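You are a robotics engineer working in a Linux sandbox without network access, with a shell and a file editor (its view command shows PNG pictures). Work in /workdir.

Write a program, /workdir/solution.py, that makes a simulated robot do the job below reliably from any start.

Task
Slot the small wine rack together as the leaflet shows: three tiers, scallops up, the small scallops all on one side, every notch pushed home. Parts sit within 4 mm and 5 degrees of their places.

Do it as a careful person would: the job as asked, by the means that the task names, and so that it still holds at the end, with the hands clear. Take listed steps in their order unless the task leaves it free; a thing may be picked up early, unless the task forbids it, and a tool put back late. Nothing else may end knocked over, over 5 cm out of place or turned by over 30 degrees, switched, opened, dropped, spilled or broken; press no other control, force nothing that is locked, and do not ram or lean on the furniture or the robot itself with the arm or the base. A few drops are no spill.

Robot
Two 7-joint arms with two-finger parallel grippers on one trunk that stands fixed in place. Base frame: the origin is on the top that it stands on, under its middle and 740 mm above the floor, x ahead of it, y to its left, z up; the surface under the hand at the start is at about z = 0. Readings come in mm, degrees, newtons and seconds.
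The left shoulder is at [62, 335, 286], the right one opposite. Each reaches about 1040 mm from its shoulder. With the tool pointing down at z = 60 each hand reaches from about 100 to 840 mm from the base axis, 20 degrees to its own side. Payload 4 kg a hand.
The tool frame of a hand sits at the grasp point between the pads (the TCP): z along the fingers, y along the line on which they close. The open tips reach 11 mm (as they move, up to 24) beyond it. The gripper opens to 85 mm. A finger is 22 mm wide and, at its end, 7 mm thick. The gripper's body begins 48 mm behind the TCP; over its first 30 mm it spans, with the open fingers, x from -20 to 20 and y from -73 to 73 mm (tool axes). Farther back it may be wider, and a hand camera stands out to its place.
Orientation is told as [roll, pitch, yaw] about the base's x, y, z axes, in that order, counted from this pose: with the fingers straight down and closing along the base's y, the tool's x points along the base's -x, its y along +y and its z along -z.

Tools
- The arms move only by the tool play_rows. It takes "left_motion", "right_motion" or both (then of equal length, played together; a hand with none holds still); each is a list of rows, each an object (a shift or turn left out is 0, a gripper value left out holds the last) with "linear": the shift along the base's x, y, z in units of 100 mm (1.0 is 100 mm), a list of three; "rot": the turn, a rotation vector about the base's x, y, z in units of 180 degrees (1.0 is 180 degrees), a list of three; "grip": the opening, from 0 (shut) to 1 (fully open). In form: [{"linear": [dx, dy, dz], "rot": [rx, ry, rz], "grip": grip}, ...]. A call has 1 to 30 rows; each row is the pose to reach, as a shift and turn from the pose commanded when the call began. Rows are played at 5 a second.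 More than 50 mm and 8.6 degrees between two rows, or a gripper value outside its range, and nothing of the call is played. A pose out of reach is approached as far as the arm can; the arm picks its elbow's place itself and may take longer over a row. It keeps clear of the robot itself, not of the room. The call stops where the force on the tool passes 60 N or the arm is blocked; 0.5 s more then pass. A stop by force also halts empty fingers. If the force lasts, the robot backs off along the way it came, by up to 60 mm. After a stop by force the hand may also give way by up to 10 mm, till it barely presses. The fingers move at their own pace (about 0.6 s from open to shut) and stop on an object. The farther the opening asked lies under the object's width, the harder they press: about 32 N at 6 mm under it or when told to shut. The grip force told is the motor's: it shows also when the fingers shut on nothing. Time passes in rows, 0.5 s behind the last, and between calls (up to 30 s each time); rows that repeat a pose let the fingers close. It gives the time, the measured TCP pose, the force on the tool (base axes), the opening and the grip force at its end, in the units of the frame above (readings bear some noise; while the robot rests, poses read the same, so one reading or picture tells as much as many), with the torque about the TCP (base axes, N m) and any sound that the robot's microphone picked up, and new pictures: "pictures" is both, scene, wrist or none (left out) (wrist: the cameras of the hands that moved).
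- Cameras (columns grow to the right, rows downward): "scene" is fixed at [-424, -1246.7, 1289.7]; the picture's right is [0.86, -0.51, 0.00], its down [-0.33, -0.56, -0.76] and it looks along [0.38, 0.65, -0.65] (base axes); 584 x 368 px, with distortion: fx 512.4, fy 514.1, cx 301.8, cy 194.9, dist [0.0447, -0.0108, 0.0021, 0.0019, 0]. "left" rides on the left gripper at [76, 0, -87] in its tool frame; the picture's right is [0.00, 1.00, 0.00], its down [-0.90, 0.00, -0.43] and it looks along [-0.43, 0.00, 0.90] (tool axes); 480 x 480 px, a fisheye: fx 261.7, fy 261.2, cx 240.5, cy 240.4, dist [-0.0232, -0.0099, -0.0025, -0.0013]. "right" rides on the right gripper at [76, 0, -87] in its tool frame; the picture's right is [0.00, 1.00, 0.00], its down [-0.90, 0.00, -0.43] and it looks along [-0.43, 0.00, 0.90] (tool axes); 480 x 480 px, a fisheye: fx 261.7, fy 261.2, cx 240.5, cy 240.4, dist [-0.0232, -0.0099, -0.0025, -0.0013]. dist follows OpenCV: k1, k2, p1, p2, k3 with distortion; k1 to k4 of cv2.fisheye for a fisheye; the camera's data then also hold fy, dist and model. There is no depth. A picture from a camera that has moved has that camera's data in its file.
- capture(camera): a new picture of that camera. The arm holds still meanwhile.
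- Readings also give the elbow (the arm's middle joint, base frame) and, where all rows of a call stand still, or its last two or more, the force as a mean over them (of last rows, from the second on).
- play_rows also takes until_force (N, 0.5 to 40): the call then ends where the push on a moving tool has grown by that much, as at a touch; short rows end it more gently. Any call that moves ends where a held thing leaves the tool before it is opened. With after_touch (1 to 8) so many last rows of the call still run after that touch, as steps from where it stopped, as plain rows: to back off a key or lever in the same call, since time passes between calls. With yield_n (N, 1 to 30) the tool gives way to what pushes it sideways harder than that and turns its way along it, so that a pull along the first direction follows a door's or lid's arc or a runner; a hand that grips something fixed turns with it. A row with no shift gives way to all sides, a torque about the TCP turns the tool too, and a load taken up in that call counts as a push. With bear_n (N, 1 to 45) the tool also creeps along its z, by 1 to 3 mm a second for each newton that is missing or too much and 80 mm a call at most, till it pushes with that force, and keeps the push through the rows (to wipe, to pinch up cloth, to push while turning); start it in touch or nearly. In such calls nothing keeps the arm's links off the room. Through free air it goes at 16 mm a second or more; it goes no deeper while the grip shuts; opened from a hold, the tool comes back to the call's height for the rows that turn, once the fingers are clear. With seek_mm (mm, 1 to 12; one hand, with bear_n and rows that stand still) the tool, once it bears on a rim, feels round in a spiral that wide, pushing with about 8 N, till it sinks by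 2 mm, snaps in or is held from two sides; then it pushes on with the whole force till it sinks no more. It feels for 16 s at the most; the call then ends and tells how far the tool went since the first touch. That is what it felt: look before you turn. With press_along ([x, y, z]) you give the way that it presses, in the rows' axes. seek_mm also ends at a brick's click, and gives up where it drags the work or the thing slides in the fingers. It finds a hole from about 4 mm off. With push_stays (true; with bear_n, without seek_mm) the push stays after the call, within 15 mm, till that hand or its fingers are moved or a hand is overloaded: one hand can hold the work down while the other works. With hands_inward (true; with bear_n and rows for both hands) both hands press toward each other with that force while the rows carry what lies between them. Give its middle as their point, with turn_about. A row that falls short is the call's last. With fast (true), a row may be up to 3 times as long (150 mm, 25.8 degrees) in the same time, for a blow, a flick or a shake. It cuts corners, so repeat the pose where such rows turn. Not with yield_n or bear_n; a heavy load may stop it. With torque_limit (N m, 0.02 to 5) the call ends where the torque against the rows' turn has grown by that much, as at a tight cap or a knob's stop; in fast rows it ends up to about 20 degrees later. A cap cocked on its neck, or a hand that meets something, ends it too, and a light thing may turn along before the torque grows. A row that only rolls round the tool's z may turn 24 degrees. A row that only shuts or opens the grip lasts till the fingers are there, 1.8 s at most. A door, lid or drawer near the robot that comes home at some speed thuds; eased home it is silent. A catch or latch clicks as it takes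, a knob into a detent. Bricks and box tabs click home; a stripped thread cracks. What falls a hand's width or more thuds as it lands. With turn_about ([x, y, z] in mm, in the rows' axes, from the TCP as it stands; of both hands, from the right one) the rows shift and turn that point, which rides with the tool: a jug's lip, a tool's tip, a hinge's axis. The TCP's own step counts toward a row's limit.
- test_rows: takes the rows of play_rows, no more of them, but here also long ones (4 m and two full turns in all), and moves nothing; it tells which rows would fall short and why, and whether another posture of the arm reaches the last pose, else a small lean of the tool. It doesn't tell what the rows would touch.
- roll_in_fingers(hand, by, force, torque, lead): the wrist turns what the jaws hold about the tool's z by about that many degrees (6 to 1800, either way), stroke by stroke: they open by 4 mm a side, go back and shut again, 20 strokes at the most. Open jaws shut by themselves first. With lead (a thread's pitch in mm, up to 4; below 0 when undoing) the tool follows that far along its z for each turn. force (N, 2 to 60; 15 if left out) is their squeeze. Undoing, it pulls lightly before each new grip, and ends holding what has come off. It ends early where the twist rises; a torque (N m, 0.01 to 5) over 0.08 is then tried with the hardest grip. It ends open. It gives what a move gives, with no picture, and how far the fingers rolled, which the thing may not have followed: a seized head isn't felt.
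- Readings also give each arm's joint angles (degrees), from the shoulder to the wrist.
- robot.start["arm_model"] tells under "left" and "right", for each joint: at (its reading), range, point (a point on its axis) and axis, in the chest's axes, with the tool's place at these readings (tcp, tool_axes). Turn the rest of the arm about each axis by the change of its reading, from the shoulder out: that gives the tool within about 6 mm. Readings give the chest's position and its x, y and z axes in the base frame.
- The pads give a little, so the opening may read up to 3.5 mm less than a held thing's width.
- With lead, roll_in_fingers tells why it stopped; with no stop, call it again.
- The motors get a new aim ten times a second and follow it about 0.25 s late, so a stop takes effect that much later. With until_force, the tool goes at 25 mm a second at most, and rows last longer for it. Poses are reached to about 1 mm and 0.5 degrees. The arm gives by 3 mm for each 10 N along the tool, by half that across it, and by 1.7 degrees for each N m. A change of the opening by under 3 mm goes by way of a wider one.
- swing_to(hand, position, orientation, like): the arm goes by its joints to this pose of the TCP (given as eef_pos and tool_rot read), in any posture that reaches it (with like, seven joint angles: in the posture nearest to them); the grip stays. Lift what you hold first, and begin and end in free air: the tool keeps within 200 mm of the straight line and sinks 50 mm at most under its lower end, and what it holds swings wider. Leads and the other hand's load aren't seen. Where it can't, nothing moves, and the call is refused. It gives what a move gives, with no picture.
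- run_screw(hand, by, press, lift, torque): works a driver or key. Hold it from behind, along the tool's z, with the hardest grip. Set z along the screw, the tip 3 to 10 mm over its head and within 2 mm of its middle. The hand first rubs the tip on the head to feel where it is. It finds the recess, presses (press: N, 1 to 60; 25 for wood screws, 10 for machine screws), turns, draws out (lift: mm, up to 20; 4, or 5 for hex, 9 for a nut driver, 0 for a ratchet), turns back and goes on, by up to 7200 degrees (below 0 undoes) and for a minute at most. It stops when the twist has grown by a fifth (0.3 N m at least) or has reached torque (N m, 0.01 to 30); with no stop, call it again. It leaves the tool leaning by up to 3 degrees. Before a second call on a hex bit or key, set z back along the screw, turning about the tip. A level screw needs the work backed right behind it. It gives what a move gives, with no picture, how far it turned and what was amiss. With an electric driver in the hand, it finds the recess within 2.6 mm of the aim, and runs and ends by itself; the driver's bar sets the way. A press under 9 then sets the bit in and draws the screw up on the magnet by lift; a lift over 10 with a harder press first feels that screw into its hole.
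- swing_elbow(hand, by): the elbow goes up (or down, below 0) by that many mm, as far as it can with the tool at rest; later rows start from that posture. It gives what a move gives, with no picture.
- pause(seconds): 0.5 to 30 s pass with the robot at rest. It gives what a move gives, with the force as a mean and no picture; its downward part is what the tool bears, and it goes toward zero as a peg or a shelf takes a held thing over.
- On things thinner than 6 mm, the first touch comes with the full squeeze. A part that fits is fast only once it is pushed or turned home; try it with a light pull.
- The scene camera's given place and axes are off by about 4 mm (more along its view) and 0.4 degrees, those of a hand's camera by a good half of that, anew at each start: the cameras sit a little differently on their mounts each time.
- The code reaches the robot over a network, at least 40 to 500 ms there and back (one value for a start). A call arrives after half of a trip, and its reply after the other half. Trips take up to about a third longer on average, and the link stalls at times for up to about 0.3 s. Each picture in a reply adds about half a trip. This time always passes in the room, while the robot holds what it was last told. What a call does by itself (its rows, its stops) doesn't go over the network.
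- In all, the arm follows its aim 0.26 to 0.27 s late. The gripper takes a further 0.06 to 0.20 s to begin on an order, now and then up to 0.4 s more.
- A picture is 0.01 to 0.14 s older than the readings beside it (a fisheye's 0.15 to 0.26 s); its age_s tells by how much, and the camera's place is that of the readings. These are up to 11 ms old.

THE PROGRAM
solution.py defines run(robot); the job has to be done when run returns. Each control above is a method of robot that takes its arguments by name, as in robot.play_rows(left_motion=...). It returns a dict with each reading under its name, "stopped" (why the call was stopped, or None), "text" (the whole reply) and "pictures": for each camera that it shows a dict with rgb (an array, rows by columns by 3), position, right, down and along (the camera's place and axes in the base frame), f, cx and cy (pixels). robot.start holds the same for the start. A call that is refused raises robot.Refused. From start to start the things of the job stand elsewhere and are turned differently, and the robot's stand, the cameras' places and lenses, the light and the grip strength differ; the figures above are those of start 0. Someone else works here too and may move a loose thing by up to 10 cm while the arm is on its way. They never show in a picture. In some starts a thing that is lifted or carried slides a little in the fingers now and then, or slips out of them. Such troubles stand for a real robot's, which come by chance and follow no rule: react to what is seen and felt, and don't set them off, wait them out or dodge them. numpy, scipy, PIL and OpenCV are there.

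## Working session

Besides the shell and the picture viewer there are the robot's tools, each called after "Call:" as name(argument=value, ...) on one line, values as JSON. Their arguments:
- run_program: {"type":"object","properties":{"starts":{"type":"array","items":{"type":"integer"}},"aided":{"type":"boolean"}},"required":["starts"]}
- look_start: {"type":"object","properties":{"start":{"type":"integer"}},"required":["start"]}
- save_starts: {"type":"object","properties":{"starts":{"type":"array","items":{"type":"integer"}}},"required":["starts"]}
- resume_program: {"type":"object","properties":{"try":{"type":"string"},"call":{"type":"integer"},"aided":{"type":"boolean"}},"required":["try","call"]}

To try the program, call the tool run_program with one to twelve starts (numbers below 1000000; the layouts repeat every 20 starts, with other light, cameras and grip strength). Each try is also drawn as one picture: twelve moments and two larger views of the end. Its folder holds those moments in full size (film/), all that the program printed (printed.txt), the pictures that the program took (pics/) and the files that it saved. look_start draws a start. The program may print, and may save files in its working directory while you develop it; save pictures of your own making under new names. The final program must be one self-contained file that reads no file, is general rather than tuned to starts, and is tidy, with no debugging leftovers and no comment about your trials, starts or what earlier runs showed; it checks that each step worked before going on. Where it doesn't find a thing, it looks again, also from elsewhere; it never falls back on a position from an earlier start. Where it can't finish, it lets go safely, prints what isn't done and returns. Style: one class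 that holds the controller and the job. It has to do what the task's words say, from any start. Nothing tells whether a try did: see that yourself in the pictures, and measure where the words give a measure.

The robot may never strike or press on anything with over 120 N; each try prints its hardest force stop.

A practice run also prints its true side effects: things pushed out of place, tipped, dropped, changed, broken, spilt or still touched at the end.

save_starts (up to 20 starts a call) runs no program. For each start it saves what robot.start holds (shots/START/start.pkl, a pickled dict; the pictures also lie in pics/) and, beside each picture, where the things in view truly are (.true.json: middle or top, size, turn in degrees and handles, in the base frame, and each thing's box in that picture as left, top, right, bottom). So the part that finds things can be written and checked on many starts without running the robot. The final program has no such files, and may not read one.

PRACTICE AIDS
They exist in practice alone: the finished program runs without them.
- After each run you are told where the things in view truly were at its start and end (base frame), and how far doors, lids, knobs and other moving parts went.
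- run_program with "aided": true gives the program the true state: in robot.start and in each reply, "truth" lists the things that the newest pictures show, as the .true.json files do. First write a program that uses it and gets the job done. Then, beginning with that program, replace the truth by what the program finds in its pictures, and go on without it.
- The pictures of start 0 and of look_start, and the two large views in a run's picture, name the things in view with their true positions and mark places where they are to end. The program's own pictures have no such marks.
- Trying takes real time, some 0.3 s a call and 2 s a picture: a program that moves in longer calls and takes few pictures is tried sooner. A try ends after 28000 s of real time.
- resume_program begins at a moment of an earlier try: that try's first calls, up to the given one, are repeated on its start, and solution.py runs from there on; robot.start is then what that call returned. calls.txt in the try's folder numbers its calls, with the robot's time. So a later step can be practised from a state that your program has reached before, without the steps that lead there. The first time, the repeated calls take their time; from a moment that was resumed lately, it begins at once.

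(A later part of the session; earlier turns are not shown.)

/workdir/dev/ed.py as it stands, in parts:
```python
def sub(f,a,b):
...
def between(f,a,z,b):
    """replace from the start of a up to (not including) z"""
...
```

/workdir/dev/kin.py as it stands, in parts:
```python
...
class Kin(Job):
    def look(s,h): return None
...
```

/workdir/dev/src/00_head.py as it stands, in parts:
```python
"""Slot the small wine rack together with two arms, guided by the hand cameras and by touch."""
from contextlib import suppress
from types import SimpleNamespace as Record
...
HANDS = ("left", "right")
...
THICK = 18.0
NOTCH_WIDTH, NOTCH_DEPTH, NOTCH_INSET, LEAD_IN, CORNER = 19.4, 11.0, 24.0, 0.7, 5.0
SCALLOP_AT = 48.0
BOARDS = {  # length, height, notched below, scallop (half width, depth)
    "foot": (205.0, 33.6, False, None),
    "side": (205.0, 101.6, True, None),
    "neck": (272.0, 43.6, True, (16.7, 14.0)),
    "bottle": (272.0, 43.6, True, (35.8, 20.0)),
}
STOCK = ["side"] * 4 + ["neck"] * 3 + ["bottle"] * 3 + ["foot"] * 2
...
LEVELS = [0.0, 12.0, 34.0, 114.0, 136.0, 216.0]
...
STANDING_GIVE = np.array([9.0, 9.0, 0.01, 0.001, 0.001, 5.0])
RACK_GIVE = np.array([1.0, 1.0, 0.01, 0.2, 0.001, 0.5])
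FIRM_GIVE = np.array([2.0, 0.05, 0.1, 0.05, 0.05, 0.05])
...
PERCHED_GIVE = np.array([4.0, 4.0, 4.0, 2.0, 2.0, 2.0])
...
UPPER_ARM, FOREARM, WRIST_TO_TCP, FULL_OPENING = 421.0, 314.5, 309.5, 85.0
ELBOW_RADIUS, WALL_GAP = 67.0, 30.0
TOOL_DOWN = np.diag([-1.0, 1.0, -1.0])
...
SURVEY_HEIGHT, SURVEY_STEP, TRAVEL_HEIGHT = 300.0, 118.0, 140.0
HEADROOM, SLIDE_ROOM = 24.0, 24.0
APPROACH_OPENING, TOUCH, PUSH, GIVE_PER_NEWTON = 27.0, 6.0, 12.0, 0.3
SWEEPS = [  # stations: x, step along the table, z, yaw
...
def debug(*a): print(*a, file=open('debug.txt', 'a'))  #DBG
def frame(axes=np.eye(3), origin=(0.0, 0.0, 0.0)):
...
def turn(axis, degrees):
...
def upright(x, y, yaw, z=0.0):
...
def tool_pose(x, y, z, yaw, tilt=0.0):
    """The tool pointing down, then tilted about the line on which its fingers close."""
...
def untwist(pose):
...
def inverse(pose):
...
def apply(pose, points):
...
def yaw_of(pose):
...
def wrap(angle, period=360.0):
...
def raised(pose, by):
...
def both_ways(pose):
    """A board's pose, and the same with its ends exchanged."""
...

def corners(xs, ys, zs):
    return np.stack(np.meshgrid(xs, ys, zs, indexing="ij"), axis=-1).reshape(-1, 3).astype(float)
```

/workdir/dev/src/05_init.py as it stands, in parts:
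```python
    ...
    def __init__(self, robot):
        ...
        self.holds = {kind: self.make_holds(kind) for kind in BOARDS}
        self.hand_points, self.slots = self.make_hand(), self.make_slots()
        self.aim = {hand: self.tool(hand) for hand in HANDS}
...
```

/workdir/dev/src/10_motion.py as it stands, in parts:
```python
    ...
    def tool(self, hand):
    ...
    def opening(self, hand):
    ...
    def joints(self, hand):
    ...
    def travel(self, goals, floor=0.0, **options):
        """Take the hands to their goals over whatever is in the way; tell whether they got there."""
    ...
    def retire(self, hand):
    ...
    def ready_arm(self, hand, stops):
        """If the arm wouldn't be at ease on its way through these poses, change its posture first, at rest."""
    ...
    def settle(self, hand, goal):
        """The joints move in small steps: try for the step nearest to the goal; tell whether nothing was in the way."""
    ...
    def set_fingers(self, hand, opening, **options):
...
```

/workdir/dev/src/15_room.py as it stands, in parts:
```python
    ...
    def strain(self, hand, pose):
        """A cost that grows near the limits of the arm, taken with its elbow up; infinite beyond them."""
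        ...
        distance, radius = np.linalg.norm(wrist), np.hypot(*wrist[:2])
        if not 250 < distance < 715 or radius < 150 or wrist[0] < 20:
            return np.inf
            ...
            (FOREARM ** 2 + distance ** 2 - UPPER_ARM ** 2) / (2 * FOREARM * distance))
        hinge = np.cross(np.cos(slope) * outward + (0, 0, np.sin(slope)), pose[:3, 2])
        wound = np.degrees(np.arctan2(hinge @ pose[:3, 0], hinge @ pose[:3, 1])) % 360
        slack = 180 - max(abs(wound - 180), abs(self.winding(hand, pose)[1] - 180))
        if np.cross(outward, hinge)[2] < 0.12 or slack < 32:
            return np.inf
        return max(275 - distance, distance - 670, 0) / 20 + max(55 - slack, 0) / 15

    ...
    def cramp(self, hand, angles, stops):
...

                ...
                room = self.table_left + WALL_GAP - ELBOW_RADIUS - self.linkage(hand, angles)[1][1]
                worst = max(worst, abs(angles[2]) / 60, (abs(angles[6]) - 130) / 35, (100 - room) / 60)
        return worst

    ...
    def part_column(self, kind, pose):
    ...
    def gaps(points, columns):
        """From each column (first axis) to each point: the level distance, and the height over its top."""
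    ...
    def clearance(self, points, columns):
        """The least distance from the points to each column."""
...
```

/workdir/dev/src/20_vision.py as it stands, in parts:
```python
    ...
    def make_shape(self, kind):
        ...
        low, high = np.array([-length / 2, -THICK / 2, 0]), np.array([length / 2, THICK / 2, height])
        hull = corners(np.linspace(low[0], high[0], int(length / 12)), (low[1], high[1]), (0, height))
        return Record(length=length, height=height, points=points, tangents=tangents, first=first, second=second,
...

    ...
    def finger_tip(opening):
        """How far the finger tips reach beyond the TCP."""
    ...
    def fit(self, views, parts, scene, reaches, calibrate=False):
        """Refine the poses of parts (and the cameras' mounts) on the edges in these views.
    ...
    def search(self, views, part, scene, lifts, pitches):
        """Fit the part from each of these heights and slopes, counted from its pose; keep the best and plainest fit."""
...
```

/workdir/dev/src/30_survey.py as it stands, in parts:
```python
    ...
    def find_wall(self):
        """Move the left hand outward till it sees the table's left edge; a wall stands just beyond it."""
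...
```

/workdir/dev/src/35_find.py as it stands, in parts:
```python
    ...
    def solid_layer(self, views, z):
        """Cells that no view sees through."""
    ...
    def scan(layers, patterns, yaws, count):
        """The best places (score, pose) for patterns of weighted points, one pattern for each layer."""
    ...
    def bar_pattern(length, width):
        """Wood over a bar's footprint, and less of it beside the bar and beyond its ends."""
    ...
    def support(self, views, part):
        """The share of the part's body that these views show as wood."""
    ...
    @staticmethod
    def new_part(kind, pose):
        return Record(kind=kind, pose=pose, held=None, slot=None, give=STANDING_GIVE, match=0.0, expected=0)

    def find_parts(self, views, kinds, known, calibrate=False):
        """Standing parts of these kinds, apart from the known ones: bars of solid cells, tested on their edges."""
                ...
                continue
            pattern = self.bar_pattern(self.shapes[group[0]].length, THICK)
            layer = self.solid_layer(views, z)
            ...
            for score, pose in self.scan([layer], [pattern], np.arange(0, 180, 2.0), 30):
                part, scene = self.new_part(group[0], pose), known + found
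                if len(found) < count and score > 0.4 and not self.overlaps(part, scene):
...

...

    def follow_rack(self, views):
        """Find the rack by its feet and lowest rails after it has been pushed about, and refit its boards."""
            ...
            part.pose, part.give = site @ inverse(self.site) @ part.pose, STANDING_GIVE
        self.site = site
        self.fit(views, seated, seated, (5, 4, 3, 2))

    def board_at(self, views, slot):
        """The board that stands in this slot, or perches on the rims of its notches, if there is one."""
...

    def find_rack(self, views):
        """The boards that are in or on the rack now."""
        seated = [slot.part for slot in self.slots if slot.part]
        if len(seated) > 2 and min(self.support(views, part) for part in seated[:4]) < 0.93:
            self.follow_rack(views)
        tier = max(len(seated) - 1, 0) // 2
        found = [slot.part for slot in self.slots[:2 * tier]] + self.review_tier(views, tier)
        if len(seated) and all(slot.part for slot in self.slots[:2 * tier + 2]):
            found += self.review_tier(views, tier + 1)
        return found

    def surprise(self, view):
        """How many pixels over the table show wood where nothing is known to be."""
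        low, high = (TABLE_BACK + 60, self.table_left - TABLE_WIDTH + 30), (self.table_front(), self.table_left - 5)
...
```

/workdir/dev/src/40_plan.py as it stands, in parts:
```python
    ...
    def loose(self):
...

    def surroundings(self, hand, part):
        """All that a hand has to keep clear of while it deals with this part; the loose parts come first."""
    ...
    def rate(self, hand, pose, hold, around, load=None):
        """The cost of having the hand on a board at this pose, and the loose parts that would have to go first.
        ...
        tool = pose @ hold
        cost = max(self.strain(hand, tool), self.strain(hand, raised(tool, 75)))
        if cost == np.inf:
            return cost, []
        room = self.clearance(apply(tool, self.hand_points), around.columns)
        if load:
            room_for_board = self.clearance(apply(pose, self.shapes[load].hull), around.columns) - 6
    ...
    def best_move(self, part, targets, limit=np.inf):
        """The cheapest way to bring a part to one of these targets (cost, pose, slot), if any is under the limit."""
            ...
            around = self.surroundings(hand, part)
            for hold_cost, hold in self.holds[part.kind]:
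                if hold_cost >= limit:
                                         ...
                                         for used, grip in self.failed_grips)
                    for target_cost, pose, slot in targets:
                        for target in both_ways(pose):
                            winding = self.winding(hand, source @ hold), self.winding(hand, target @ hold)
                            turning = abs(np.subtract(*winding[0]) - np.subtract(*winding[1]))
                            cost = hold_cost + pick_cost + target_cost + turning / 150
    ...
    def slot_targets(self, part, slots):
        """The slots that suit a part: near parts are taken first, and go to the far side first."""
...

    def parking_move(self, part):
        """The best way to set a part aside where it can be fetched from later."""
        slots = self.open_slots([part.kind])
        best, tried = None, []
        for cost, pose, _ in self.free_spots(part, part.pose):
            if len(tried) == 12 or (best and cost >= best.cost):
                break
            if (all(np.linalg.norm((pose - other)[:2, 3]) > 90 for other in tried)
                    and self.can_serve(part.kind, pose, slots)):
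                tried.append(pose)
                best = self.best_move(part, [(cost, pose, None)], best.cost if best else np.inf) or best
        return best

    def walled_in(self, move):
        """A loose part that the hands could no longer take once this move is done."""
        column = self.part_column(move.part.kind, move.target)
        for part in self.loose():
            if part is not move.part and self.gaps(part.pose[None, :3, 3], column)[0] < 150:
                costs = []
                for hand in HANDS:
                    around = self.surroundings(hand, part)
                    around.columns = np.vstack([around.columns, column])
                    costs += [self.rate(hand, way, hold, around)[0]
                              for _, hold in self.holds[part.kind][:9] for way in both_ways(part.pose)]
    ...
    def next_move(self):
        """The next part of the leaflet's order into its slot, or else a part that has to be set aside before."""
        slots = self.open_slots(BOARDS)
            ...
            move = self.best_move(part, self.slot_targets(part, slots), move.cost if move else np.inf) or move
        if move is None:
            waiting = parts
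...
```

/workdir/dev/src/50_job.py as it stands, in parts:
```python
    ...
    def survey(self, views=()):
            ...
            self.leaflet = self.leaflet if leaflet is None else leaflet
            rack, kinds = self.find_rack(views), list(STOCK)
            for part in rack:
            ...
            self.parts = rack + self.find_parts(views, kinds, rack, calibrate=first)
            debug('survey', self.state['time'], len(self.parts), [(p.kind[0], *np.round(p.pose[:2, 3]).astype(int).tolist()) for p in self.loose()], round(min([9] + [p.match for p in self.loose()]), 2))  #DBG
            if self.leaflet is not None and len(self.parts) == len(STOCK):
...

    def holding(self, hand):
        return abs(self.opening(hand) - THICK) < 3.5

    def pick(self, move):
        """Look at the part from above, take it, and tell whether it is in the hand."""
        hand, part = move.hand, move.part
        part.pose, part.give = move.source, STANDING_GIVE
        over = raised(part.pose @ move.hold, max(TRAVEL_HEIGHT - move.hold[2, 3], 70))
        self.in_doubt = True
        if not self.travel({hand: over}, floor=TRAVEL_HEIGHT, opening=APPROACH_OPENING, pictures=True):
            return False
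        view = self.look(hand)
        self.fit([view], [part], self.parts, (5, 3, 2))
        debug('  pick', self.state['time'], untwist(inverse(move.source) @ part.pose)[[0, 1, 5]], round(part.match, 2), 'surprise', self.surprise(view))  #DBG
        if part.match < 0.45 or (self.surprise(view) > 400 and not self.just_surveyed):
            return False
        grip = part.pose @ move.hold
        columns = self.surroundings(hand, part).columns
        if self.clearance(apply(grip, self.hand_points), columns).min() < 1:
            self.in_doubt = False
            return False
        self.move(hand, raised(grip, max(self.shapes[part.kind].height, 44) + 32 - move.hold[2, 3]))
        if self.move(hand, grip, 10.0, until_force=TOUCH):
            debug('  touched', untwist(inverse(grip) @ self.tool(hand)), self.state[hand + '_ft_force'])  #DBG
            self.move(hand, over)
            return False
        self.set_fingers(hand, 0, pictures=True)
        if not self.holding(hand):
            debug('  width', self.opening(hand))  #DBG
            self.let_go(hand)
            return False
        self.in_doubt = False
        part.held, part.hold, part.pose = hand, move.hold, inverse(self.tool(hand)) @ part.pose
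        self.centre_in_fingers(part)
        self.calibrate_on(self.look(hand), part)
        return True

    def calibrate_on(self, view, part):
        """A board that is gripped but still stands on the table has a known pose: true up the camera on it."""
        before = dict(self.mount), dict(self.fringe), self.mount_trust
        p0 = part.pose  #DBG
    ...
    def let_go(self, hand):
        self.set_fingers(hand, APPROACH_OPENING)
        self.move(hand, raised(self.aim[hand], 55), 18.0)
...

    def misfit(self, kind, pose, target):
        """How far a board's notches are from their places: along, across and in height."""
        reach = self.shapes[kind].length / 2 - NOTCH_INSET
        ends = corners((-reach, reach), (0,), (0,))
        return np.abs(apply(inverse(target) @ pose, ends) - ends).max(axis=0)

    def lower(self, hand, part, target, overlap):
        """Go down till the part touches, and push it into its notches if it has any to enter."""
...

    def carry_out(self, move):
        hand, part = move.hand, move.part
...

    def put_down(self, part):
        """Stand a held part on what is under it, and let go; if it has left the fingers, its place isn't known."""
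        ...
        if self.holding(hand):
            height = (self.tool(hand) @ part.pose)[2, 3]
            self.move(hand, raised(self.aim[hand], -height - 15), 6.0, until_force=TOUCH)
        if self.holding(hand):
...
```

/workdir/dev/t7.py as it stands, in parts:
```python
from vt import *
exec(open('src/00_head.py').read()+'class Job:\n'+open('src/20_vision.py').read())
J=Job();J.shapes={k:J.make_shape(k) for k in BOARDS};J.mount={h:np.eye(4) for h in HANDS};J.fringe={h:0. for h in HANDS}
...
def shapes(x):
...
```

View /workdir/runs/012_start40/film.png

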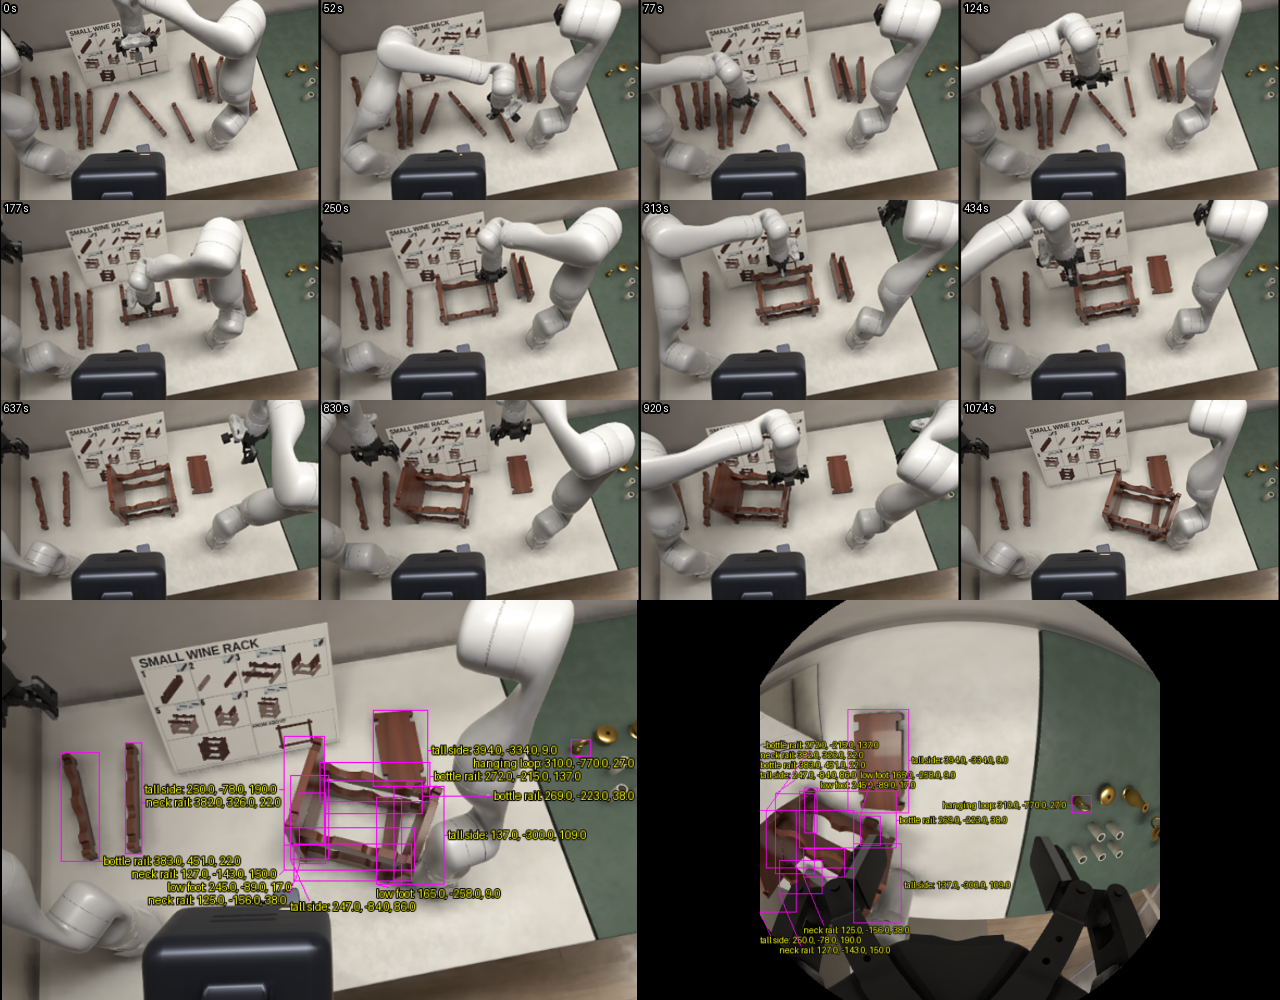

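```bash
cd /workdir/dev; python - <<'E'
from ed import *
# ---------- review of the rack
between('50_job.py','    def misfit(','    def lower','''    def misfit(self, kind, pose, target):
        """How far a board's notches are from their places, whichever way round: along, across and in height."""
        reach = self.shapes[kind].length / 2 - NOTCH_INSET
        ends = corners((-reach, reach), (0,), (0,))
        return np.min([np.abs(apply(inverse(way) @ pose, ends) - ends).max(axis=0) for way in both_ways(target)], axis=0)

''')
sub('35_find.py','''        self.site = site
        self.fit(views, seated, seated, (5, 4, 3, 2))
''','''        self.site = site
        self.fit(views, seated, seated, (5, 4, 3, 2))
        self.follow_site()
''')
between('35_find.py','    def board_at(','    def find_rack','''    def review_slot(self, views, slot):
        """Find out whether a board is home in this slot; return it, or one that only perches on the notches."""
        known, place = slot.part, self.site @ slot.local
        part = self.new_part(slot.kind, known.pose if known else place, PERCHED_GIVE)
        scene = [other.part for other in self.slots if other.part and other is not slot] + [part]
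        self.fit(views, [part], scene, (4, 3, 2))
        if slot.tier and part.match < 0.55:
            self.search(views, part, scene, (0, 5, 11, 16, 22), (-4, 0, 4))
        debug('  slot', slot.tier, bool(slot.part), self.misfit(part.kind, part.pose, place), round(part.match, 2), round(self.support(views, part), 2))  #DBG
        if part.match < 0.45 or self.support(views, part) < 0.9:
            slot.part = known if known and slot.tier and self.support(views, known) > 0.9 else None
            return slot.part
        along, across, height = self.misfit(part.kind, part.pose, place)
        slot.part = part if height < 4.5 and max(along, across) < (6 if slot.tier else 2) else None
        if slot.part:
            part.slot, part.pose = slot, upright(*part.pose[:2, 3], yaw_of(part.pose), LEVELS[slot.tier])
        return part

''')
between('35_find.py','    def find_rack','    def surprise','''    def find_rack(self, views):
        """The boards that are in or on the rack now; a board that slipped from the hand may have landed there."""
        seated = [slot.part for slot in self.slots if slot.part]
        if len(seated) > 2 and min(self.support(views, part) for part in seated[:4]) < 0.85:
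            self.follow_rack(views)
        top = max(len(seated) - 1, 0) // 2
        found = []
        for slot in self.slots:
            due = slot.tier and all(self.supports(slot))
            found.append(self.review_slot(views, slot) if slot.tier >= top and (slot.part or due) else slot.part)
        return [part for part in found if part]

''')
sub('35_find.py','''    def new_part(kind, pose):
        return Record(kind=kind, pose=pose, held=None, slot=None, give=STANDING_GIVE, match=0.0, expected=0)
''','''    def new_part(kind, pose, give=STANDING_GIVE):
        return Record(kind=kind, pose=pose, give=give, held=None, slot=None, match=0.0, expected=0)

    def candidates(self, views, known, z, length, width, count):
        """The likeliest places (score, pose) for a bar of wood at this height, apart from the known parts."""
        layer = self.solid_layer(views, z)
        for part in known:
            column = self.part_column(part.kind, part.pose)
            layer.values.flat[np.maximum(*self.gaps(layer.points.reshape(-1, 3), column))[0] < 3] = 0
        return self.scan([layer], [self.bar_pattern(length, width)], np.arange(0, 180, 2.0), count)
''')
between('35_find.py','            pattern = self.bar_pattern(self.shapes[group[0]]','                part, scene =','''            for score, pose in self.candidates(views, known + found, z, self.shapes[group[0]].length, THICK, 30):
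''')
sub('35_find.py','def find_parts(','def find_standing(')
sub('35_find.py','''    def follow_rack(''','''    def laid(self, kind, pose):
        """The pose of a board that lies flat, with its middle over this place."""
        return pose @ frame(turn("x", 90), (0, self.shapes[kind].height / 2, THICK / 2))

    def find_lying(self, views, kinds, known):
        """The most convincing board of one of these kinds that lies flat on the table, if there is any."""
        options = []
        for kind in set(kinds):
            for score, pose in self.candidates(views, known, 14, self.shapes[kind].length, self.shapes[kind].height, 5):
                for way in both_ways(pose) if score > 0.4 else ():
                    part = self.new_part(kind, self.laid(kind, way), LYING_GIVE)
                    self.fit(views, [part], known + [part], (6, 5, 4, 3, 2))
                    debug('  lying?', kind, round(score, 2), part.pose[:2, 3], round(yaw_of(part.pose)), round(part.match, 3), round(self.support(views, part), 2))  #DBG
                    if part.match > 0.45 and self.support(views, part) > 0.85:
                        options.append(part)
        return max(options, key=lambda part: part.match, default=None)

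    def find_parts(self, views, calibrate):
        """Every board that these views show: in the rack, standing on the table, or fallen over."""
        def missing():
            return list((Counter(STOCK) - Counter(part.kind for part in found)).elements())

        found = self.find_rack(views)
        found += self.find_standing(views, missing(), found, calibrate)
        while part := self.find_lying(views, missing(), found):
            debug('FALLEN', part.kind, part.pose[:3, 3], part.pose[:3, 2], round(part.match, 2))  #DBG
            found.append(part)
        return found

    def follow_rack(''')
between('50_job.py','            rack, kinds = self.find_rack','            debug(\'survey\'','''            self.parts = self.find_parts(views, calibrate=first)
''')
sub('00_head.py','from contextlib','from collections import Counter\nfrom contextlib')
sub('00_head.py','RACK_GIVE =','LYING_GIVE = np.array([9.0, 0.01, 9.0, 0.001, 5.0, 0.001])\nRACK_GIVE =')
sub('00_head.py','def corners(','''def lean_of(pose):
    """The angle between the pose's z axis and the plumb line."""
    return np.degrees(np.arccos(min(abs(pose[2, 2]), 1.0)))


def levelled(pose, lift=0.0):
    """The tool at the same place and heading, but pointing straight down."""
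    return tool_pose(*pose[:3, 3] + (0, 0, lift), np.degrees(np.arctan2(-pose[0, 1], pose[1, 1])))


def corners(''')
sub('20_vision.py','(low[1], high[1]), (0, height))','(low[1], high[1]), (0, height / 2, height))')
# ---------- reach
sub('15_room.py','''        if not 250 < distance < 715 or radius < 150 or wrist[0] < 20:''','''        if not 250 < distance < 715 or radius < 150 or wrist[0] < 20 or pose[2, 2] > -0.3:''')
sub('15_room.py','''        hinge = np.cross(np.cos(slope) * outward + (0, 0, np.sin(slope)), pose[:3, 2])
''','''        forearm = np.cos(slope) * outward + (0, 0, np.sin(slope))
        hinge = np.cross(forearm, pose[:3, 2])
''')
sub('15_room.py','''[2] < 0.12 or slack < 32:
            return np.inf
''','''[2] < 0.12 or slack < 32 or forearm @ pose[:3, 2] < -0.3:
            return np.inf
''')
sub('15_room.py','''worst = max(worst, abs(angles[2]) / 60, (abs(angles[6]) - 130) / 35, (100 - room) / 60)''','''worst = max(worst, *(np.abs(angles[[2, 4, 5, 6]]) - (0, 60, 90, 130)) / (60, 60, 22, 35), (100 - room) / 60)''')
# ---------- holds
sub('40_plan.py','''    def surroundings(''','''    def make_ear_holds(self, kind):
        """Ways to grip a board that lies on its face: by an ear, with one finger in the notch and one on the end.

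        The tool leans outward, so that it needn't lie level once the board is turned upright."""
        length, height, notched_below, _ = BOARDS[kind]
        holds = []
        for end, edge, lean in corners((-1, 1), (1, -1) if notched_below else (1,), (0, 20, 30, 40)):
            cos, sin = np.cos(np.radians(lean)), np.sin(np.radians(lean))
            back = np.array([0, cos, edge * sin])
            tip = np.array([end * (length - EAR) / 2, 1.5 - THICK / 2 + FINGER_WIDTH / 2 * sin,
                            height / 2 + edge * (height / 2 - NOTCH_DEPTH + 0.5 + FINGER_WIDTH / 2 * cos)])
            for closing in np.array([(1.0, 0, 0), (-1.0, 0, 0)]):
                axes = np.c_[np.cross(back, closing), closing, -back]
                holds.append(((lean - 30) ** 2 / 200, frame(axes, tip + self.finger_tip(EAR) * back)))
        return sorted(holds, key=lambda hold: hold[0])

    def holds_for(self, part):
        return self.ear_holds[part.kind] if lean_of(part.pose) > 45 else self.holds[part.kind]

    def surroundings(''')
sub('05_init.py','        self.hand_points,','        self.ear_holds = {kind: self.make_ear_holds(kind) for kind in BOARDS}\n        self.hand_points,')
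sub('00_head.py','SCALLOP_AT = 48.0','EAR, SCALLOP_AT = NOTCH_INSET - NOTCH_WIDTH / 2, 48.0')
sub('00_head.py','ELBOW_RADIUS, WALL_GAP = 67.0, 30.0','FINGER_WIDTH, ELBOW_RADIUS, WALL_GAP = 22.0, 67.0, 30.0')
sub('40_plan.py','''        cost = max(self.strain(hand, tool), self.strain(hand, raised(tool, 75)))
        if cost == np.inf:
            return cost, []
        room = self.clearance(apply(tool, self.hand_points), around.columns)
''','''        cost, slanted = max(self.strain(hand, tool), self.strain(hand, raised(tool, 75))), lean_of(tool) > 42
        if slanted and cost < np.inf:
            cost += self.strain(hand, levelled(tool, 75))
        if cost == np.inf:
            return cost, []
        points = apply(tool, self.hand_points)
        if points[:, 2].min() < 1:
            return np.inf, []
        room = self.clearance(points, around.columns) - 8 * slanted
''')
sub('40_plan.py','for hold_cost, hold in self.holds[part.kind]:','for hold_cost, hold in self.holds_for(part):')
sub('40_plan.py','''                    for target_cost, pose, slot in targets:
                        for target''','''                    for target_cost, pose, slot in targets:
                        if hold_cost + pick_cost + target_cost >= limit:
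                            continue
                        for target''')
between('40_plan.py','    def parking_move(','    def walled_in','''    def parking_move(self, part):
        """The best way to stand a part aside where it can be fetched from later.

        A fallen board that can't be stood up from where it lies is first laid where it can."""
        slots, fallen = self.open_slots([part.kind]), lean_of(part.pose) > 45
        spots, apart = [], 45 if fallen else 90
        for cost, pose, _ in self.free_spots(part, part.pose):
            if all(np.linalg.norm((pose - other)[:2, 3]) > apart or (fallen and pose[:2, 0] @ other[:2, 0] < 0.9)
                   for _, other, _ in spots) and self.can_serve(part.kind, pose, slots):
                spots.append((cost, pose, None))
                if len(spots) == (200 if fallen else 12):
                    break
        best = self.best_move(part, spots)
        if fallen and (best is None or best.blockers):
            around = {hand: self.surroundings(hand, part) for hand in HANDS}
            beds = [(cost + 6, self.laid(part.kind, way), None) for cost, pose, _ in spots[:60] for way in both_ways(pose)]
            beds = [bed for bed in beds if any(
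                self.rate(hand, bed[1], hold, around[hand])[0] < 1 for hand in HANDS
                for _, hold in self.ear_holds[part.kind][:8] if hold[2, 2] < 0)]
            best = self.best_move(part, beds, best.cost if best else np.inf) or best
        return best

''')
sub('40_plan.py','if part is not move.part and self.gaps(','if part is not move.part and lean_of(part.pose) < 45 and self.gaps(')
between('40_plan.py','''        """The next part of the leaflet's order''','        if move is None:','''        """A fallen board onto its edge, the next one of the leaflet's order into its slot, or one out of the way."""
        for part in self.loose():
            aside = self.parking_move(part) if lean_of(part.pose) > 45 else None
            if aside and not aside.blockers:
                return aside
        slots = self.open_slots(BOARDS)
        parts = [part for part in self.loose() if self.slot_targets(part, slots)]
        if not parts:
            raise RuntimeError(f"a {slots[0].kind} board can't be found")
        move = None
        for part in sorted(parts, key=lambda part: np.linalg.norm((part.pose - self.site)[:2, 3])):
            if lean_of(part.pose) < 45:
                move = self.best_move(part, self.slot_targets(part, slots), move.cost if move else np.inf) or move
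''')
# ---------- execution
between('50_job.py','    def holding(','    def calibrate_on','''    def holding(self, hand):
        return EAR - 4 < self.opening(hand) < THICK + 3.5

    def pick(self, move):
        """Look at the part from above, take it, and tell whether it is in the hand."""
        hand, part, fallen = move.hand, move.part, lean_of(move.source) > 45
        part.pose, part.give = move.source, LYING_GIVE if fallen else STANDING_GIVE
        grip = part.pose @ move.hold
        over = raised(grip, max(TRAVEL_HEIGHT - grip[2, 3], 70))
        self.in_doubt = True
        if not self.travel({hand: over}, floor=TRAVEL_HEIGHT, opening=(EAR if fallen else THICK) + 9, pictures=True):
            return False
        view = self.look(hand)
        self.fit([view], [part], self.parts, (5, 3, 2))
        debug('  pick', self.state['time'], untwist(inverse(move.source) @ part.pose), round(part.match, 2), 'surprise', self.surprise(view))  #DBG
        if part.match < 0.45 or (self.surprise(view) > 400 and not self.just_surveyed):
            return False
        grip = entry = part.pose @ move.hold
        if self.clearance(apply(grip, self.hand_points), self.surroundings(hand, part).columns).min() < 1:
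            self.in_doubt = False
            return False
        if fallen:
            entry = part.pose @ frame(origin=(0, 0, -3 * np.sign(move.hold[2, 3] < NOTCH_DEPTH) or 3)) @ move.hold
        self.move(hand, raised(entry, max(self.part_column(part.kind, part.pose)[-1], 44) + 32 - entry[2, 3]))
        if self.move(hand, entry, 10.0, until_force=TOUCH) and (self.tool(hand) - entry)[2, 3] > 2.5:
            debug('  touched', untwist(inverse(entry) @ self.tool(hand)), self.state[hand + '_ft_force'])  #DBG
            self.move(hand, over)
            return False
        if fallen:
            self.settle(hand, grip)
        self.set_fingers(hand, 0, pictures=True)
        if not self.holding(hand):
            debug('  width', self.opening(hand))  #DBG
            self.let_go(hand)
            return False
        self.in_doubt = False
        part.held, part.hold, part.pose = hand, move.hold, inverse(self.tool(hand)) @ part.pose
        if not fallen:
            self.centre_in_fingers(part)
            self.calibrate_on(self.look(hand), part)
        return True

''')
sub('50_job.py','(0, 0, -3 * np.sign(move.hold[2, 3] < NOTCH_DEPTH) or 3)','(0, 0, -3 if move.hold[2, 3] < NOTCH_DEPTH else 3)')
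sub('50_job.py','self.set_fingers(hand, APPROACH_OPENING)','self.set_fingers(hand, (self.opening(hand) if self.holding(hand) else THICK) + 9)')
sub('00_head.py','APPROACH_OPENING, TOUCH, PUSH, GIVE_PER_NEWTON = 27.0, 6.0','TOUCH, PUSH, GIVE_PER_NEWTON = 6.0')
between('50_job.py','    def carry_out(','    def put_down','''    def turn_over(self, move, stops):
        """Carry a board by its ear to its target, where the tool slants to set it down; tell whether it got there."""
        hand, part = move.hand, move.part
        for stop in stops:
            if not (self.travel({hand: stop}, pictures=True) and self.holding(hand)):
                return False
            before, part.give = part.pose, PERCHED_GIVE  #DBG
            self.fit([self.look(hand)], [part], self.parts, (8, 6, 4, 3, 2))  #DBG
            debug('  RIGHT', self.state['time'], untwist(inverse(before) @ part.pose), round(part.match, 2), 'w', self.opening(hand), self.joints(hand), self.state[hand + '_ft_force'])  #DBG
            part.pose = before  #DBG
        self.put_down(part)
        self.travel({hand: stops[0]})
        self.in_doubt = True
        return True

    def carry_out(self, move):
        hand, part = move.hand, move.part
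        debug('MOVE', self.state['time'], part.kind, hand, part.pose[:2, 3], '->', move.target[:3, 3], round(yaw_of(move.target)), 'slot' if move.slot else 'PARK', 'hold', move.hold[:3, 3], round(lean_of(move.source @ move.hold)), round(lean_of(move.target @ move.hold)), round(move.cost, 1))  #DBG
        source, target, fallen = move.source @ move.hold, move.target @ move.hold, lean_of(move.source) > 45
        stops = [levelled(target, 75), raised(target, 35)] if fallen else [raised(target, 75), target]
        self.retire(HANDS[hand == "left"])
        self.ready_arm(hand, [raised(source, 75), source] + stops + stops[:1])
        if self.pick(move):
            self.move(hand, raised(self.aim[hand], 30), 15.0)
            if self.turn_over(move, stops) if fallen else self.place(hand, part, move.target, move.slot):
                self.just_surveyed = False
                return
            self.in_doubt = True
            debug('  PUTBACK', self.state['time'], self.holding(hand), self.tool(hand)[:3, 3])  #DBG
            if self.holding(hand):
                self.travel({hand: raised(move.source @ inverse(part.pose), 45)})
            self.put_down(part)
        self.failed_grips.append((hand, source))

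''')
sub('50_job.py','''            height = (self.tool(hand) @ part.pose)[2, 3]
            self.move(hand, raised(self.aim[hand], -height - 15)''','''            height = apply(self.tool(hand) @ part.pose, self.shapes[part.kind].hull)[:, 2].min()
            self.move(hand, raised(self.aim[hand], -height - 15)''')
E
cat > x2.py <<'E'
class Test(RackBuilder):
    KINDS=['side','neck','foot']
    def topple(self,kind,sign,rng):
        best=None
        for part in self.loose():
            if part.kind==kind and lean_of(part.pose)<5:
                spots=[]
                for c,p,_ in self.free_spots(part,part.pose):
                    q=self.laid(kind,p@frame(origin=(0,-sign*(self.shapes[kind].height/2+8),0)))
                    cols=self.surroundings('left',part).columns
                    if self.clearance(apply(q,self.shapes[kind].hull),cols).min()>12 and q[0,3]<520 and q[1,3]>self.table_left-1080 and self.can_serve(kind,p,self.open_slots([kind])): spots.append((c+rng.random(),p,None))
                    if len(spots)>25: break
                best=self.best_move(part,spots,best.cost if best else 19) or best
        if best is None: debug('no topple',kind);return
        m=best;hand,part=m.hand,m.part;self.retire(HANDS[hand=='left']);self.ready_arm(hand,[m.source@m.hold,m.target@m.hold])
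        if not self.pick(m): return
        self.move(hand,raised(self.aim[hand],30),15.0);self.travel({hand:raised(m.target@inverse(part.pose),30)})
        base=m.target if -10<wrap(yaw_of(m.target)+1)<170 else both_ways(m.target)[1]
        T=base@frame(turn('x',sign*(22 if kind=='side' else 36)),(0,0,8 if kind!='foot' else 14))@inverse(base)@m.target
        self.move(hand,T@inverse(part.pose),10.0,rest=2)
        part.held=None;part.pose=self.laid(kind,base@frame(origin=(0,-sign*(self.shapes[kind].height/2+8),0)))
        self.set_fingers(hand,60);self.move(hand,raised(self.aim[hand],90),18.0)
        debug('TOPPLED',kind,part.pose[:3,3])
    def build(self):
        self.survey(self.find_wall());self.choose_site();rng=np.random.default_rng(int(self.table_left*7+self.tool('left')[0,3]*100))
        for k in self.KINDS: self.topple(k if k!='neck' else str(rng.choice(['neck','bottle'])),rng.choice([-1,1]),rng)
        self.survey()
        for _ in range(8):
            if all(lean_of(p.pose)<45 for p in self.loose()): break
            self.carry_out(self.next_move())
            if self.in_doubt: self.survey()
        raise RuntimeError('test over')
E
python mktest.py x2.py
```

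```text
1527 lines
```

Call:
run_program(starts=[1,2])

```text
start 1: the program ran to its end; ended at 764 s after 236 calls; force stops 0; side effects: none; picture: runs/013_start1/film.png
truly, at the start (base frame, mm): low foot middle [358.0, 195.0, 17.0], turned -7.0 degrees; low foot middle [330.0, 29.0, 17.0], turned 30.0 degrees; neck rail middle [329.0, 274.0, 22.0], turned -11.0 degrees; bottle rail middle [320.0, 335.0, 22.0], turned 0.0 degrees; tall side middle [275.0, -163.0, 51.0], turned 1.0 degrees; tall side middle [302.0, -215.0, 51.0], turned 4.0 degrees; neck rail middle [248.0, 387.0, 22.0], turned -4.0 degrees; bottle rail middle [303.0, 432.0, 22.0], turned 0.0 degrees; tall side middle [353.0, -265.0, 51.0], turned -3.0 degrees; tall side middle [407.0, -372.0, 51.0], turned -2.0 degrees; neck rail middle [390.0, 490.0, 22.0], turned 6.0 degrees; bottle rail middle [380.0, 604.0, 22.0], turned -176.0 degrees; leaflet middle [589.0, 162.0, 133.0], turned -87.0 degrees
truly, at the end (base frame, mm): low foot middle [358.0, 195.0, 17.0], turned -7.0 degrees; low foot middle [330.0, 29.0, 17.0], turned 30.0 degrees; neck rail middle [329.0, 274.0, 22.0], turned -11.0 degrees; bottle rail middle [320.0, 335.0, 22.0], turned 0.0 degrees; tall side middle [275.0, -163.0, 51.0], turned 1.0 degrees; tall side middle [302.0, -215.0, 51.0], turned 4.0 degrees; neck rail middle [248.0, 387.0, 22.0], turned -4.0 degrees; bottle rail middle [303.0, 433.0, 22.0], turned 0.0 degrees; tall side middle [353.0, -265.0, 51.0], turned -3.0 degrees; tall side middle [480.0, -368.0, 9.0], turned -2.0 degrees; neck rail middle [203.0, -329.0, 22.0], turned 129.0 degrees; bottle rail middle [380.0, 604.0, 22.0], turned -176.0 degrees; hanging loop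 middle [360.0, -620.0, 27.0], turned -90.0 degrees; brass crown middle [380.0, -700.0, 12.0], turned -90.0 degrees; candle sleeve middle [288.0, -687.0, 29.0], turned -90.0 degrees; candle sleeve middle [222.0, -654.0, 29.0], turned -90.0 degrees
Stopped: test over
Not in place: foot board of layer 1, foot board of layer 1, neck board of layer 2, bottle board of layer 2, side board of layer 3, side board of layer 3, neck board of layer 4, bottle board of layer 4, side board of layer 5, side board of layer 5, neck board of layer 6, bottle board of layer 6

start 2: the program ran to its end; ended at 892 s after 299 calls; force stops 0; side effects: none; picture: runs/013_start2/film.png
truly, at the start (base frame, mm): low foot middle [280.0, -20.0, 17.0], turned 140.0 degrees; low foot middle [284.0, -167.0, 17.0], turned -19.0 degrees; neck rail middle [239.0, 122.0, 22.0], turned -8.0 degrees; bottle rail middle [352.0, 183.0, 22.0], turned 0.0 degrees; tall side middle [343.0, -284.0, 51.0], turned 13.0 degrees; tall side middle [292.0, -364.0, 51.0], turned -4.0 degrees; neck rail middle [315.0, 241.0, 22.0], turned 1.0 degrees; bottle rail middle [326.0, 282.0, 22.0], turned 0.0 degrees; tall side middle [258.0, -417.0, 51.0], turned -3.0 degrees; tall side middle [382.0, -498.0, 51.0], turned -10.0 degrees; neck rail middle [321.0, 340.0, 22.0], turned 9.0 degrees; bottle rail middle [424.0, 414.0, 22.0], turned 0.0 degrees; leaflet middle [580.0, -111.0, 133.0], turned -95.0 degrees
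truly, at the end (base frame, mm): low foot middle [280.0, -20.0, 17.0], turned 140.0 degrees; low foot middle [284.0, -167.0, 17.0], turned -19.0 degrees; neck rail middle [239.0, 122.0, 22.0], turned -8.0 degrees; bottle rail middle [352.0, 183.0, 22.0], turned 0.0 degrees; tall side middle [343.0, -284.0, 51.0], turned 13.0 degrees; tall side middle [282.0, -363.0, 51.0], turned -3.0 degrees; neck rail middle [315.0, 241.0, 22.0], turned 1.0 degrees; bottle rail middle [326.0, 282.0, 22.0], turned 0.0 degrees; tall side middle [258.0, -417.0, 51.0], turned -3.0 degrees; tall side middle [380.0, -554.0, 9.0], turned 180.0 degrees; neck rail middle [282.0, 468.0, 22.0], turned 3.0 degrees; bottle rail middle [424.0, 414.0, 22.0], turned 0.0 degrees; hanging loop middle [360.0, -770.0, 27.0], turned -90.0 degrees
Stopped: test over
Not in place: foot board of layer 1, foot board of layer 1, neck board of layer 2, bottle board of layer 2, side board of layer 3, side board of layer 3, neck board of layer 4, bottle board of layer 4, side board of layer 5, side board of layer 5, neck board of layer 6, bottle board of layer 6
```

```bash
cd /workdir/dev; for s in 1 2; do grep -v "^  \(calib\|down\|bear\|seat\|UNW\|held\|slot\)" ../runs/013_start$s/debug.txt | cut -c1-175 | awk '/lying\?/{n++; if(n>14) next} {print}' | head -48; echo; done
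```

```text
survey 33.3 12 [('s', 408, -372), ('s', 353, -265), ('s', 275, -163), ('s', 302, -215), ('n', 329, 274), ('b', 380, 604), ('n', 390, 490), ('b', 303, 433), ('b', 320, 335), ('
  pick 54.4 [-0.3 -0.4  0.  -0.   0.  -0. ] 0.74 surprise 0
TOPPLED side [ 380.  -301.1    9. ]
  pick 75.9 [ 0.  -0.3  0.  -0.   0.   0. ] 0.85 surprise 0
TOPPLED neck [380.  521.3   9. ]
no topple foot
  lying? neck 0.86 [380.  530.8] 0 0.76 0.98
  lying? neck 0.86 [380.4 487.4] -180 0.586 0.94
  lying? neck 0.66 [412.9 531.2] 0 0.306 0.89
  lying? neck 0.66 [424.7 487.6] -180 0.298 0.88
  lying? neck 0.63 [332.1 530.7] 0 0.219 0.78
  lying? neck 0.63 [331. 487.] -180 0.255 0.78
  lying? neck 0.61 [ 363.4 -401.4] -180 0.133 0.8
  lying? neck 0.61 [ 354.7 -358.4] 1 0.166 0.8
  lying? neck 0.61 [ 405.3 -357.7] 0 0.184 0.87
  lying? neck 0.61 [ 414.1 -401.2] -180 0.244 0.89
  lying? side 0.96 [ 380.4 -299.6] 0 0.804 1.0
  lying? side 0.96 [ 381.  -401.1] -180 0.828 1.0
  lying? side 0.75 [ 381.  -401.1] -180 0.83 1.0
  lying? side 0.75 [ 380.4 -299.6] 0 0.803 1.0
FALLEN side [ 381.  -401.1    9. ] [-0.  1.  0.] 0.83
FALLEN neck [380.  530.8   9. ] [ 0. -1. -0.] 0.76
survey 123.2 12 [('s', 275, -162), ('s', 353, -264), ('s', 302, -214), ('n', 248, 387), ('n', 329, 274), ('b', 320, 335), ('b', 303, 433), ('b', 380, 604), ('f', 330, 29), ('f
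MOVE 123.2 side right [ 381.  -401.1] -> [ 420.  -501.5    9. ] 180 PARK hold [ 95.3  18.9 -11.1] 30 30 6.3
  pick 147.0 [-0.4 -0.  -0.1  0.  -0.  -0. ] 0.8 surprise 0
  RIGHT 157.8 [ 1.   0.3 -6.7 -1.6 -1.1  1.4] 0.34 w 15.2 [ -4.   24.6  40.9 127.1 -27.1  37.3 -25.4] [0.1, -0.4, -2.0]
  RIGHT 160.5 [ 0.7 -1.4 -5.8 -2.2 -1.1  2.1] 0.46 w 15.8 [-31.1  43.5  30.7 110.9 -39.1  65.6  -2.7] [0.1, 0.2, -1.9]
FALLEN side [ 419.7 -499.5    9. ] [-0.  1. -0.] 0.79
FALLEN neck [379.7 530.8   9. ] [ 0. -1. -0.] 0.74
survey 193.5 12 [('s', 353, -264), ('s', 275, -162), ('s', 302, -214), ('n', 248, 387), ('n', 329, 274), ('b', 303, 433), ('b', 320, 335), ('b', 380, 604), ('f', 329, 30), ('f
MOVE 193.5 side right [ 419.7 -499.5] -> [ 360.  -450.7    0. ] 180 PARK hold [-95.3  19.  109.7] 20 70 0.9
  pick 216.8 [-0.6  0.  -0.9 -0.   0.   0. ] 0.78 surprise 0
  RIGHT 228.1 [ 1.2 -2.   0.9  0.7 -0.8 -2.5] 0.4 w 15.3 [  7.9  25.4  38.7 103.4 -18.4  57.5 -52.1] [-0.7, 0.3, -2.6]
  RIGHT 231.9 [-1.2 -0.8 -0.6  0.   0.7  0.7] 0.18 w 15.3 [-42.6  62.2   9.2  75.6 -45.2 106.1 -23.7] [-0.4, -0.3, -2.5]
FALLEN side [ 361.  -411.3    9. ] [-0. -1.  0.] 0.84
FALLEN neck [380.  531.2   9. ] [ 0. -1. -0.] 0.76
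survey 267.3 12 [('s', 353, -264), ('s', 275, -162), ('s', 302, -214), ('b', 320, 336), ('n', 248, 387), ('n', 329, 274), ('b', 303, 433), ('b', 380, 604), ('f', 330, 29), ('f
MOVE 267.3 side right [ 361.  -411.3] -> [ 520.  -410.7    0. ] 0 PARK hold [ 95.3  18.1 115.1] 40 50 1.8
  pick 301.6 [ 0.7 -0.   1.  -0.  -0.1  0. ] 0.76 surprise 0
  RIGHT 314.8 [-0.6 -3.3  4.5  1.2  1.7  4.4] 0.3 w 15.6 [ -5.   38.9   3.1  71.9  -2.4  69.2 -81.7] [0.5, 0.1, -2.2]
  RIGHT 317.9 [-0.1 -1.4  3.   0.5  1.1  2.2] 0.29 w 15.6 [  29.6   54.    23.7   75.9   31.6   69.1 -118.6] [-1.2, 0.3, -2.5]
FALLEN neck [379.9 531.1   9. ] [ 0. -1. -0.] 0.78
FALLEN side [ 522.2 -442.7    9. ] [-0.  1. -0.] 0.73
survey 351.2 12 [('s', 353, -264), ('s', 275, -162), ('s', 302, -214), ('n', 329, 274), ('n', 248, 387), ('b', 320, 336), ('b', 303, 433), ('b', 380, 604), ('f', 330, 29), ('f
MOVE 351.2 neck left [379.9 531.1] -> [320.  551.1   9. ] 0 PARK hold [128.8  16.7  44.1] 0 0 10.8
  pick 376.6 [-0.1 -0.   0.4  0.  -0.2  0. ] 0.77 surprise 0
  RIGHT 386.9 [-0.6 -1.   0.7  0.5  0.3  0.4] 0.83 w 14.5 [-24.2  31.4   0.7 107.2  -0.6  41.5 -64.7] [-0.2, -0.7, -0.5]
  RIGHT 388.9 [-0.6 -0.8  0.6  0.8  0.3  0.4] 0.83 w 14.5 [-24.   35.7   0.9 109.   -0.9  35.4 -64.5] [0.2, 0.1, -1.0]

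survey 36.9 12 [('s', 382, -498), ('s', 258, -417), ('s', 343, -284), ('s', 292, -364), ('n', 239, 122), ('b', 352, 183), ('n', 315, 240), ('b', 326, 281), ('b', 424, 414), ('
  ASTRAY 58.1 left [-1.6 -3.   2.8  0.   0.  -0. ] [-3.9, 9.0, 8.1, 92.9, -1.3, 78.2, 12.2]
  pick 61.1 [-0.2 -0.3  0.  -0.   0.  -0. ] 0.79 surprise 0
TOPPLED side [ 220.  -522.7    9. ]
  pick 88.4 [-0.5  0.1  0.   0.   0.  -0. ] 0.85 surprise 0
  STOP 103.3 stopped in row 4 (left hand): the arm was blocked (forearm on something outside); the commanded pose is now the measured one
  ASTRAY 103.3 left [ 1.7 32.5 -5.7 28.7 -0.7  0.4] [-41.9, 26.5, -1.5, 133.2, -10.5, 25.7, 50.8]
  STOP 106.5 stopped in row 2 (left hand): the arm was blocked (forearm on something outside); the commanded pose is now the measured one
  ASTRAY 106.5 left [ 0.  -9.3 85.4 -0.3 -0.1  0.5] [-42.1, 25.9, -1.7, 133.1, -10.4, 26.9, 51.2]
TOPPLED neck [280.  536.9   9. ]
  STOP 109.8 stopped in row 5 (left hand): the arm was blocked; the commanded pose is now the measured one
  ASTRAY 109.8 left [-319.3 -386.    13.1   -7.1    2.2  -38.3] [-40.9, 15.7, -0.3, 129.2, -8.0, 40.5, 48.3]
  lying? side 0.97 [ 220.3 -522.2] 0 0.776 1.0
  lying? side 0.97 [ 221.  -623.8] -180 0.74 1.0
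  lying? side 0.75 [ 221.  -623.8] -180 0.739 1.0
  lying? side 0.75 [ 220.3 -522.2] 0 0.775 1.0
  lying? side 0.74 [ 220.3 -522.2] 0 0.776 1.0
  lying? side 0.74 [ 221.  -623.8] -180 0.739 1.0
  lying? side 0.68 [ 185.7 -522.5] 0 0.306 0.85
  lying? side 0.68 [ 187. -624.] -180 0.307 0.86
  lying? side 0.67 [ 254. -522.] 0 0.353 0.85
  lying? side 0.67 [ 254.5 -623.6] -180 0.338 0.85
FALLEN side [ 220.3 -522.2    9. ] [ 0. -1.  0.] 0.78
survey 141.1 12 [('s', 258, -417), ('s', 343, -283), ('s', 292, -363), ('n', 239, 122), ('b', 326, 282), ('b', 352, 183), ('n', 315, 241), ('b', 424, 415), ('n', 282, 469), ('
MOVE 141.1 side right [ 220.3 -522.2] -> [ 560.  -514.7    0. ] 135 PARK hold [-95.3  18.1 115.1] 40 50 3.3
  pick 165.4 [-0.3 -0.   0.2 -0.  -0.1 -0. ] 0.8 surprise 0
  RIGHT 181.6 [ 1.4 -1.3  3.   0.7 -0.4 -2.8] 0.42 w 15.3 [-21.1  47.2  11.1  56.3  -8.7  77.2  75.3] [0.1, -0.3, -1.8]
  RIGHT 185.1 [ 1.2 -0.8  1.3  0.4  0.4 -2. ] 0.29 w 15.3 [-55.1  53.5 -13.6  75.2 -45.1  62.9 117.1] [0.1, 0.0, -1.9]
  lying? side 0.44 [ 492.2 -531.7] 133 0.332 0.66
  lying? side 0.44 [ 566.  -461.8] -47 0.326 0.66
  lying? side 0.44 [ 453.4 -521.5] 95 0.042 0.45
  lying? side 0.44 [ 555.  -512.4] -84 0.042 0.46
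FALLEN side [ 589.2 -486.3    9. ] [-0.7 -0.7  0. ] 0.83
survey 222.1 12 [('s', 258, -417), ('s', 343, -283), ('s', 291, -364), ('n', 239, 122), ('b', 326, 282), ('b', 352, 183), ('n', 315, 241), ('b', 424, 414), ('n', 282, 468), ('
MOVE 222.1 side right [ 589.2 -486.3] -> [ 520.  -494.7    0. ] 180 PARK hold [ 95.3  18.9 112.7] 30 60 1.2
  pick 253.4 [ 0.5  0.  -0.5  0.   0.2  0. ] 0.94 surprise 0
  RIGHT 269.9 [ 0.7 -0.9  3.7  0.2 -1.3  0.8] 0.23 w 15.1 [-12.2  21.6  20.  104.5  -8.9  55.6 -54. ] [0.5, 0.2, -2.0]
  RIGHT 273.9 [ 3.2  1.5  1.4 -0.5 -2.6  0.4] 0.28 w 15.1 [-47.3  56.3   7.4  77.2 -36.9 100.8 -23.8] [0.4, 0.7, -2.2]
FALLEN side [ 515.  -424.5    9. ] [ 0.1 -1.   0. ] 0.84
survey 321.0 12 [('s', 258, -417), ('s', 343, -283), ('s', 291, -363), ('n', 239, 122), ('b', 326, 282), ('n', 315, 241), ('b', 352, 183), ('b', 424, 414), ('n', 282, 468), ('
MOVE 321.0 side right [ 515.  -424.5] -> [ 520.  -514.7    0. ] 135 PARK hold [-95.3  18.1 115.1] 40 50 2.2
  pick 343.4 [ 1.  -0.   0.2 -0.   0.  -0. ] 0.85 surprise 0
  RIGHT 363.9 [ 1.1 -1.6  1.   0.8 -0.4 -2.9] 0.33 w 15.6 [-26.4  42.1   1.6  66.4  -1.1  71.5  73.2] [0.5, 0.2, -1.7]
  RIGHT 367.8 [ 1.2 -0.4  2.   0.4 -0.8 -1.8] 0.33 w 15.6 [-64.5  52.6 -24.3  81.1 -36.7  58.4 116.1] [-0.7, 0.4, -2.2]
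FALLEN side [ 552.8 -483.9    9. ] [-0.7 -0.7 -0. ] 0.84
survey 410.2 12 [('s', 258, -417), ('s', 343, -283), ('s', 292, -364), ('n', 239, 122), ('n', 315, 241), ('b', 326, 282), ('b', 352, 183), ('b', 424, 415), ('n', 282, 468), ('
MOVE 410.2 side right [ 552.8 -483.9] -> [ 520.  -474.7    0. ] 180 PARK hold [ 95.3  18.9 112.7] 30 60 1.1
  pick 439.5 [ 0.3  0.  -0.4 -0.   0.1 -0. ] 0.93 surprise 0
```

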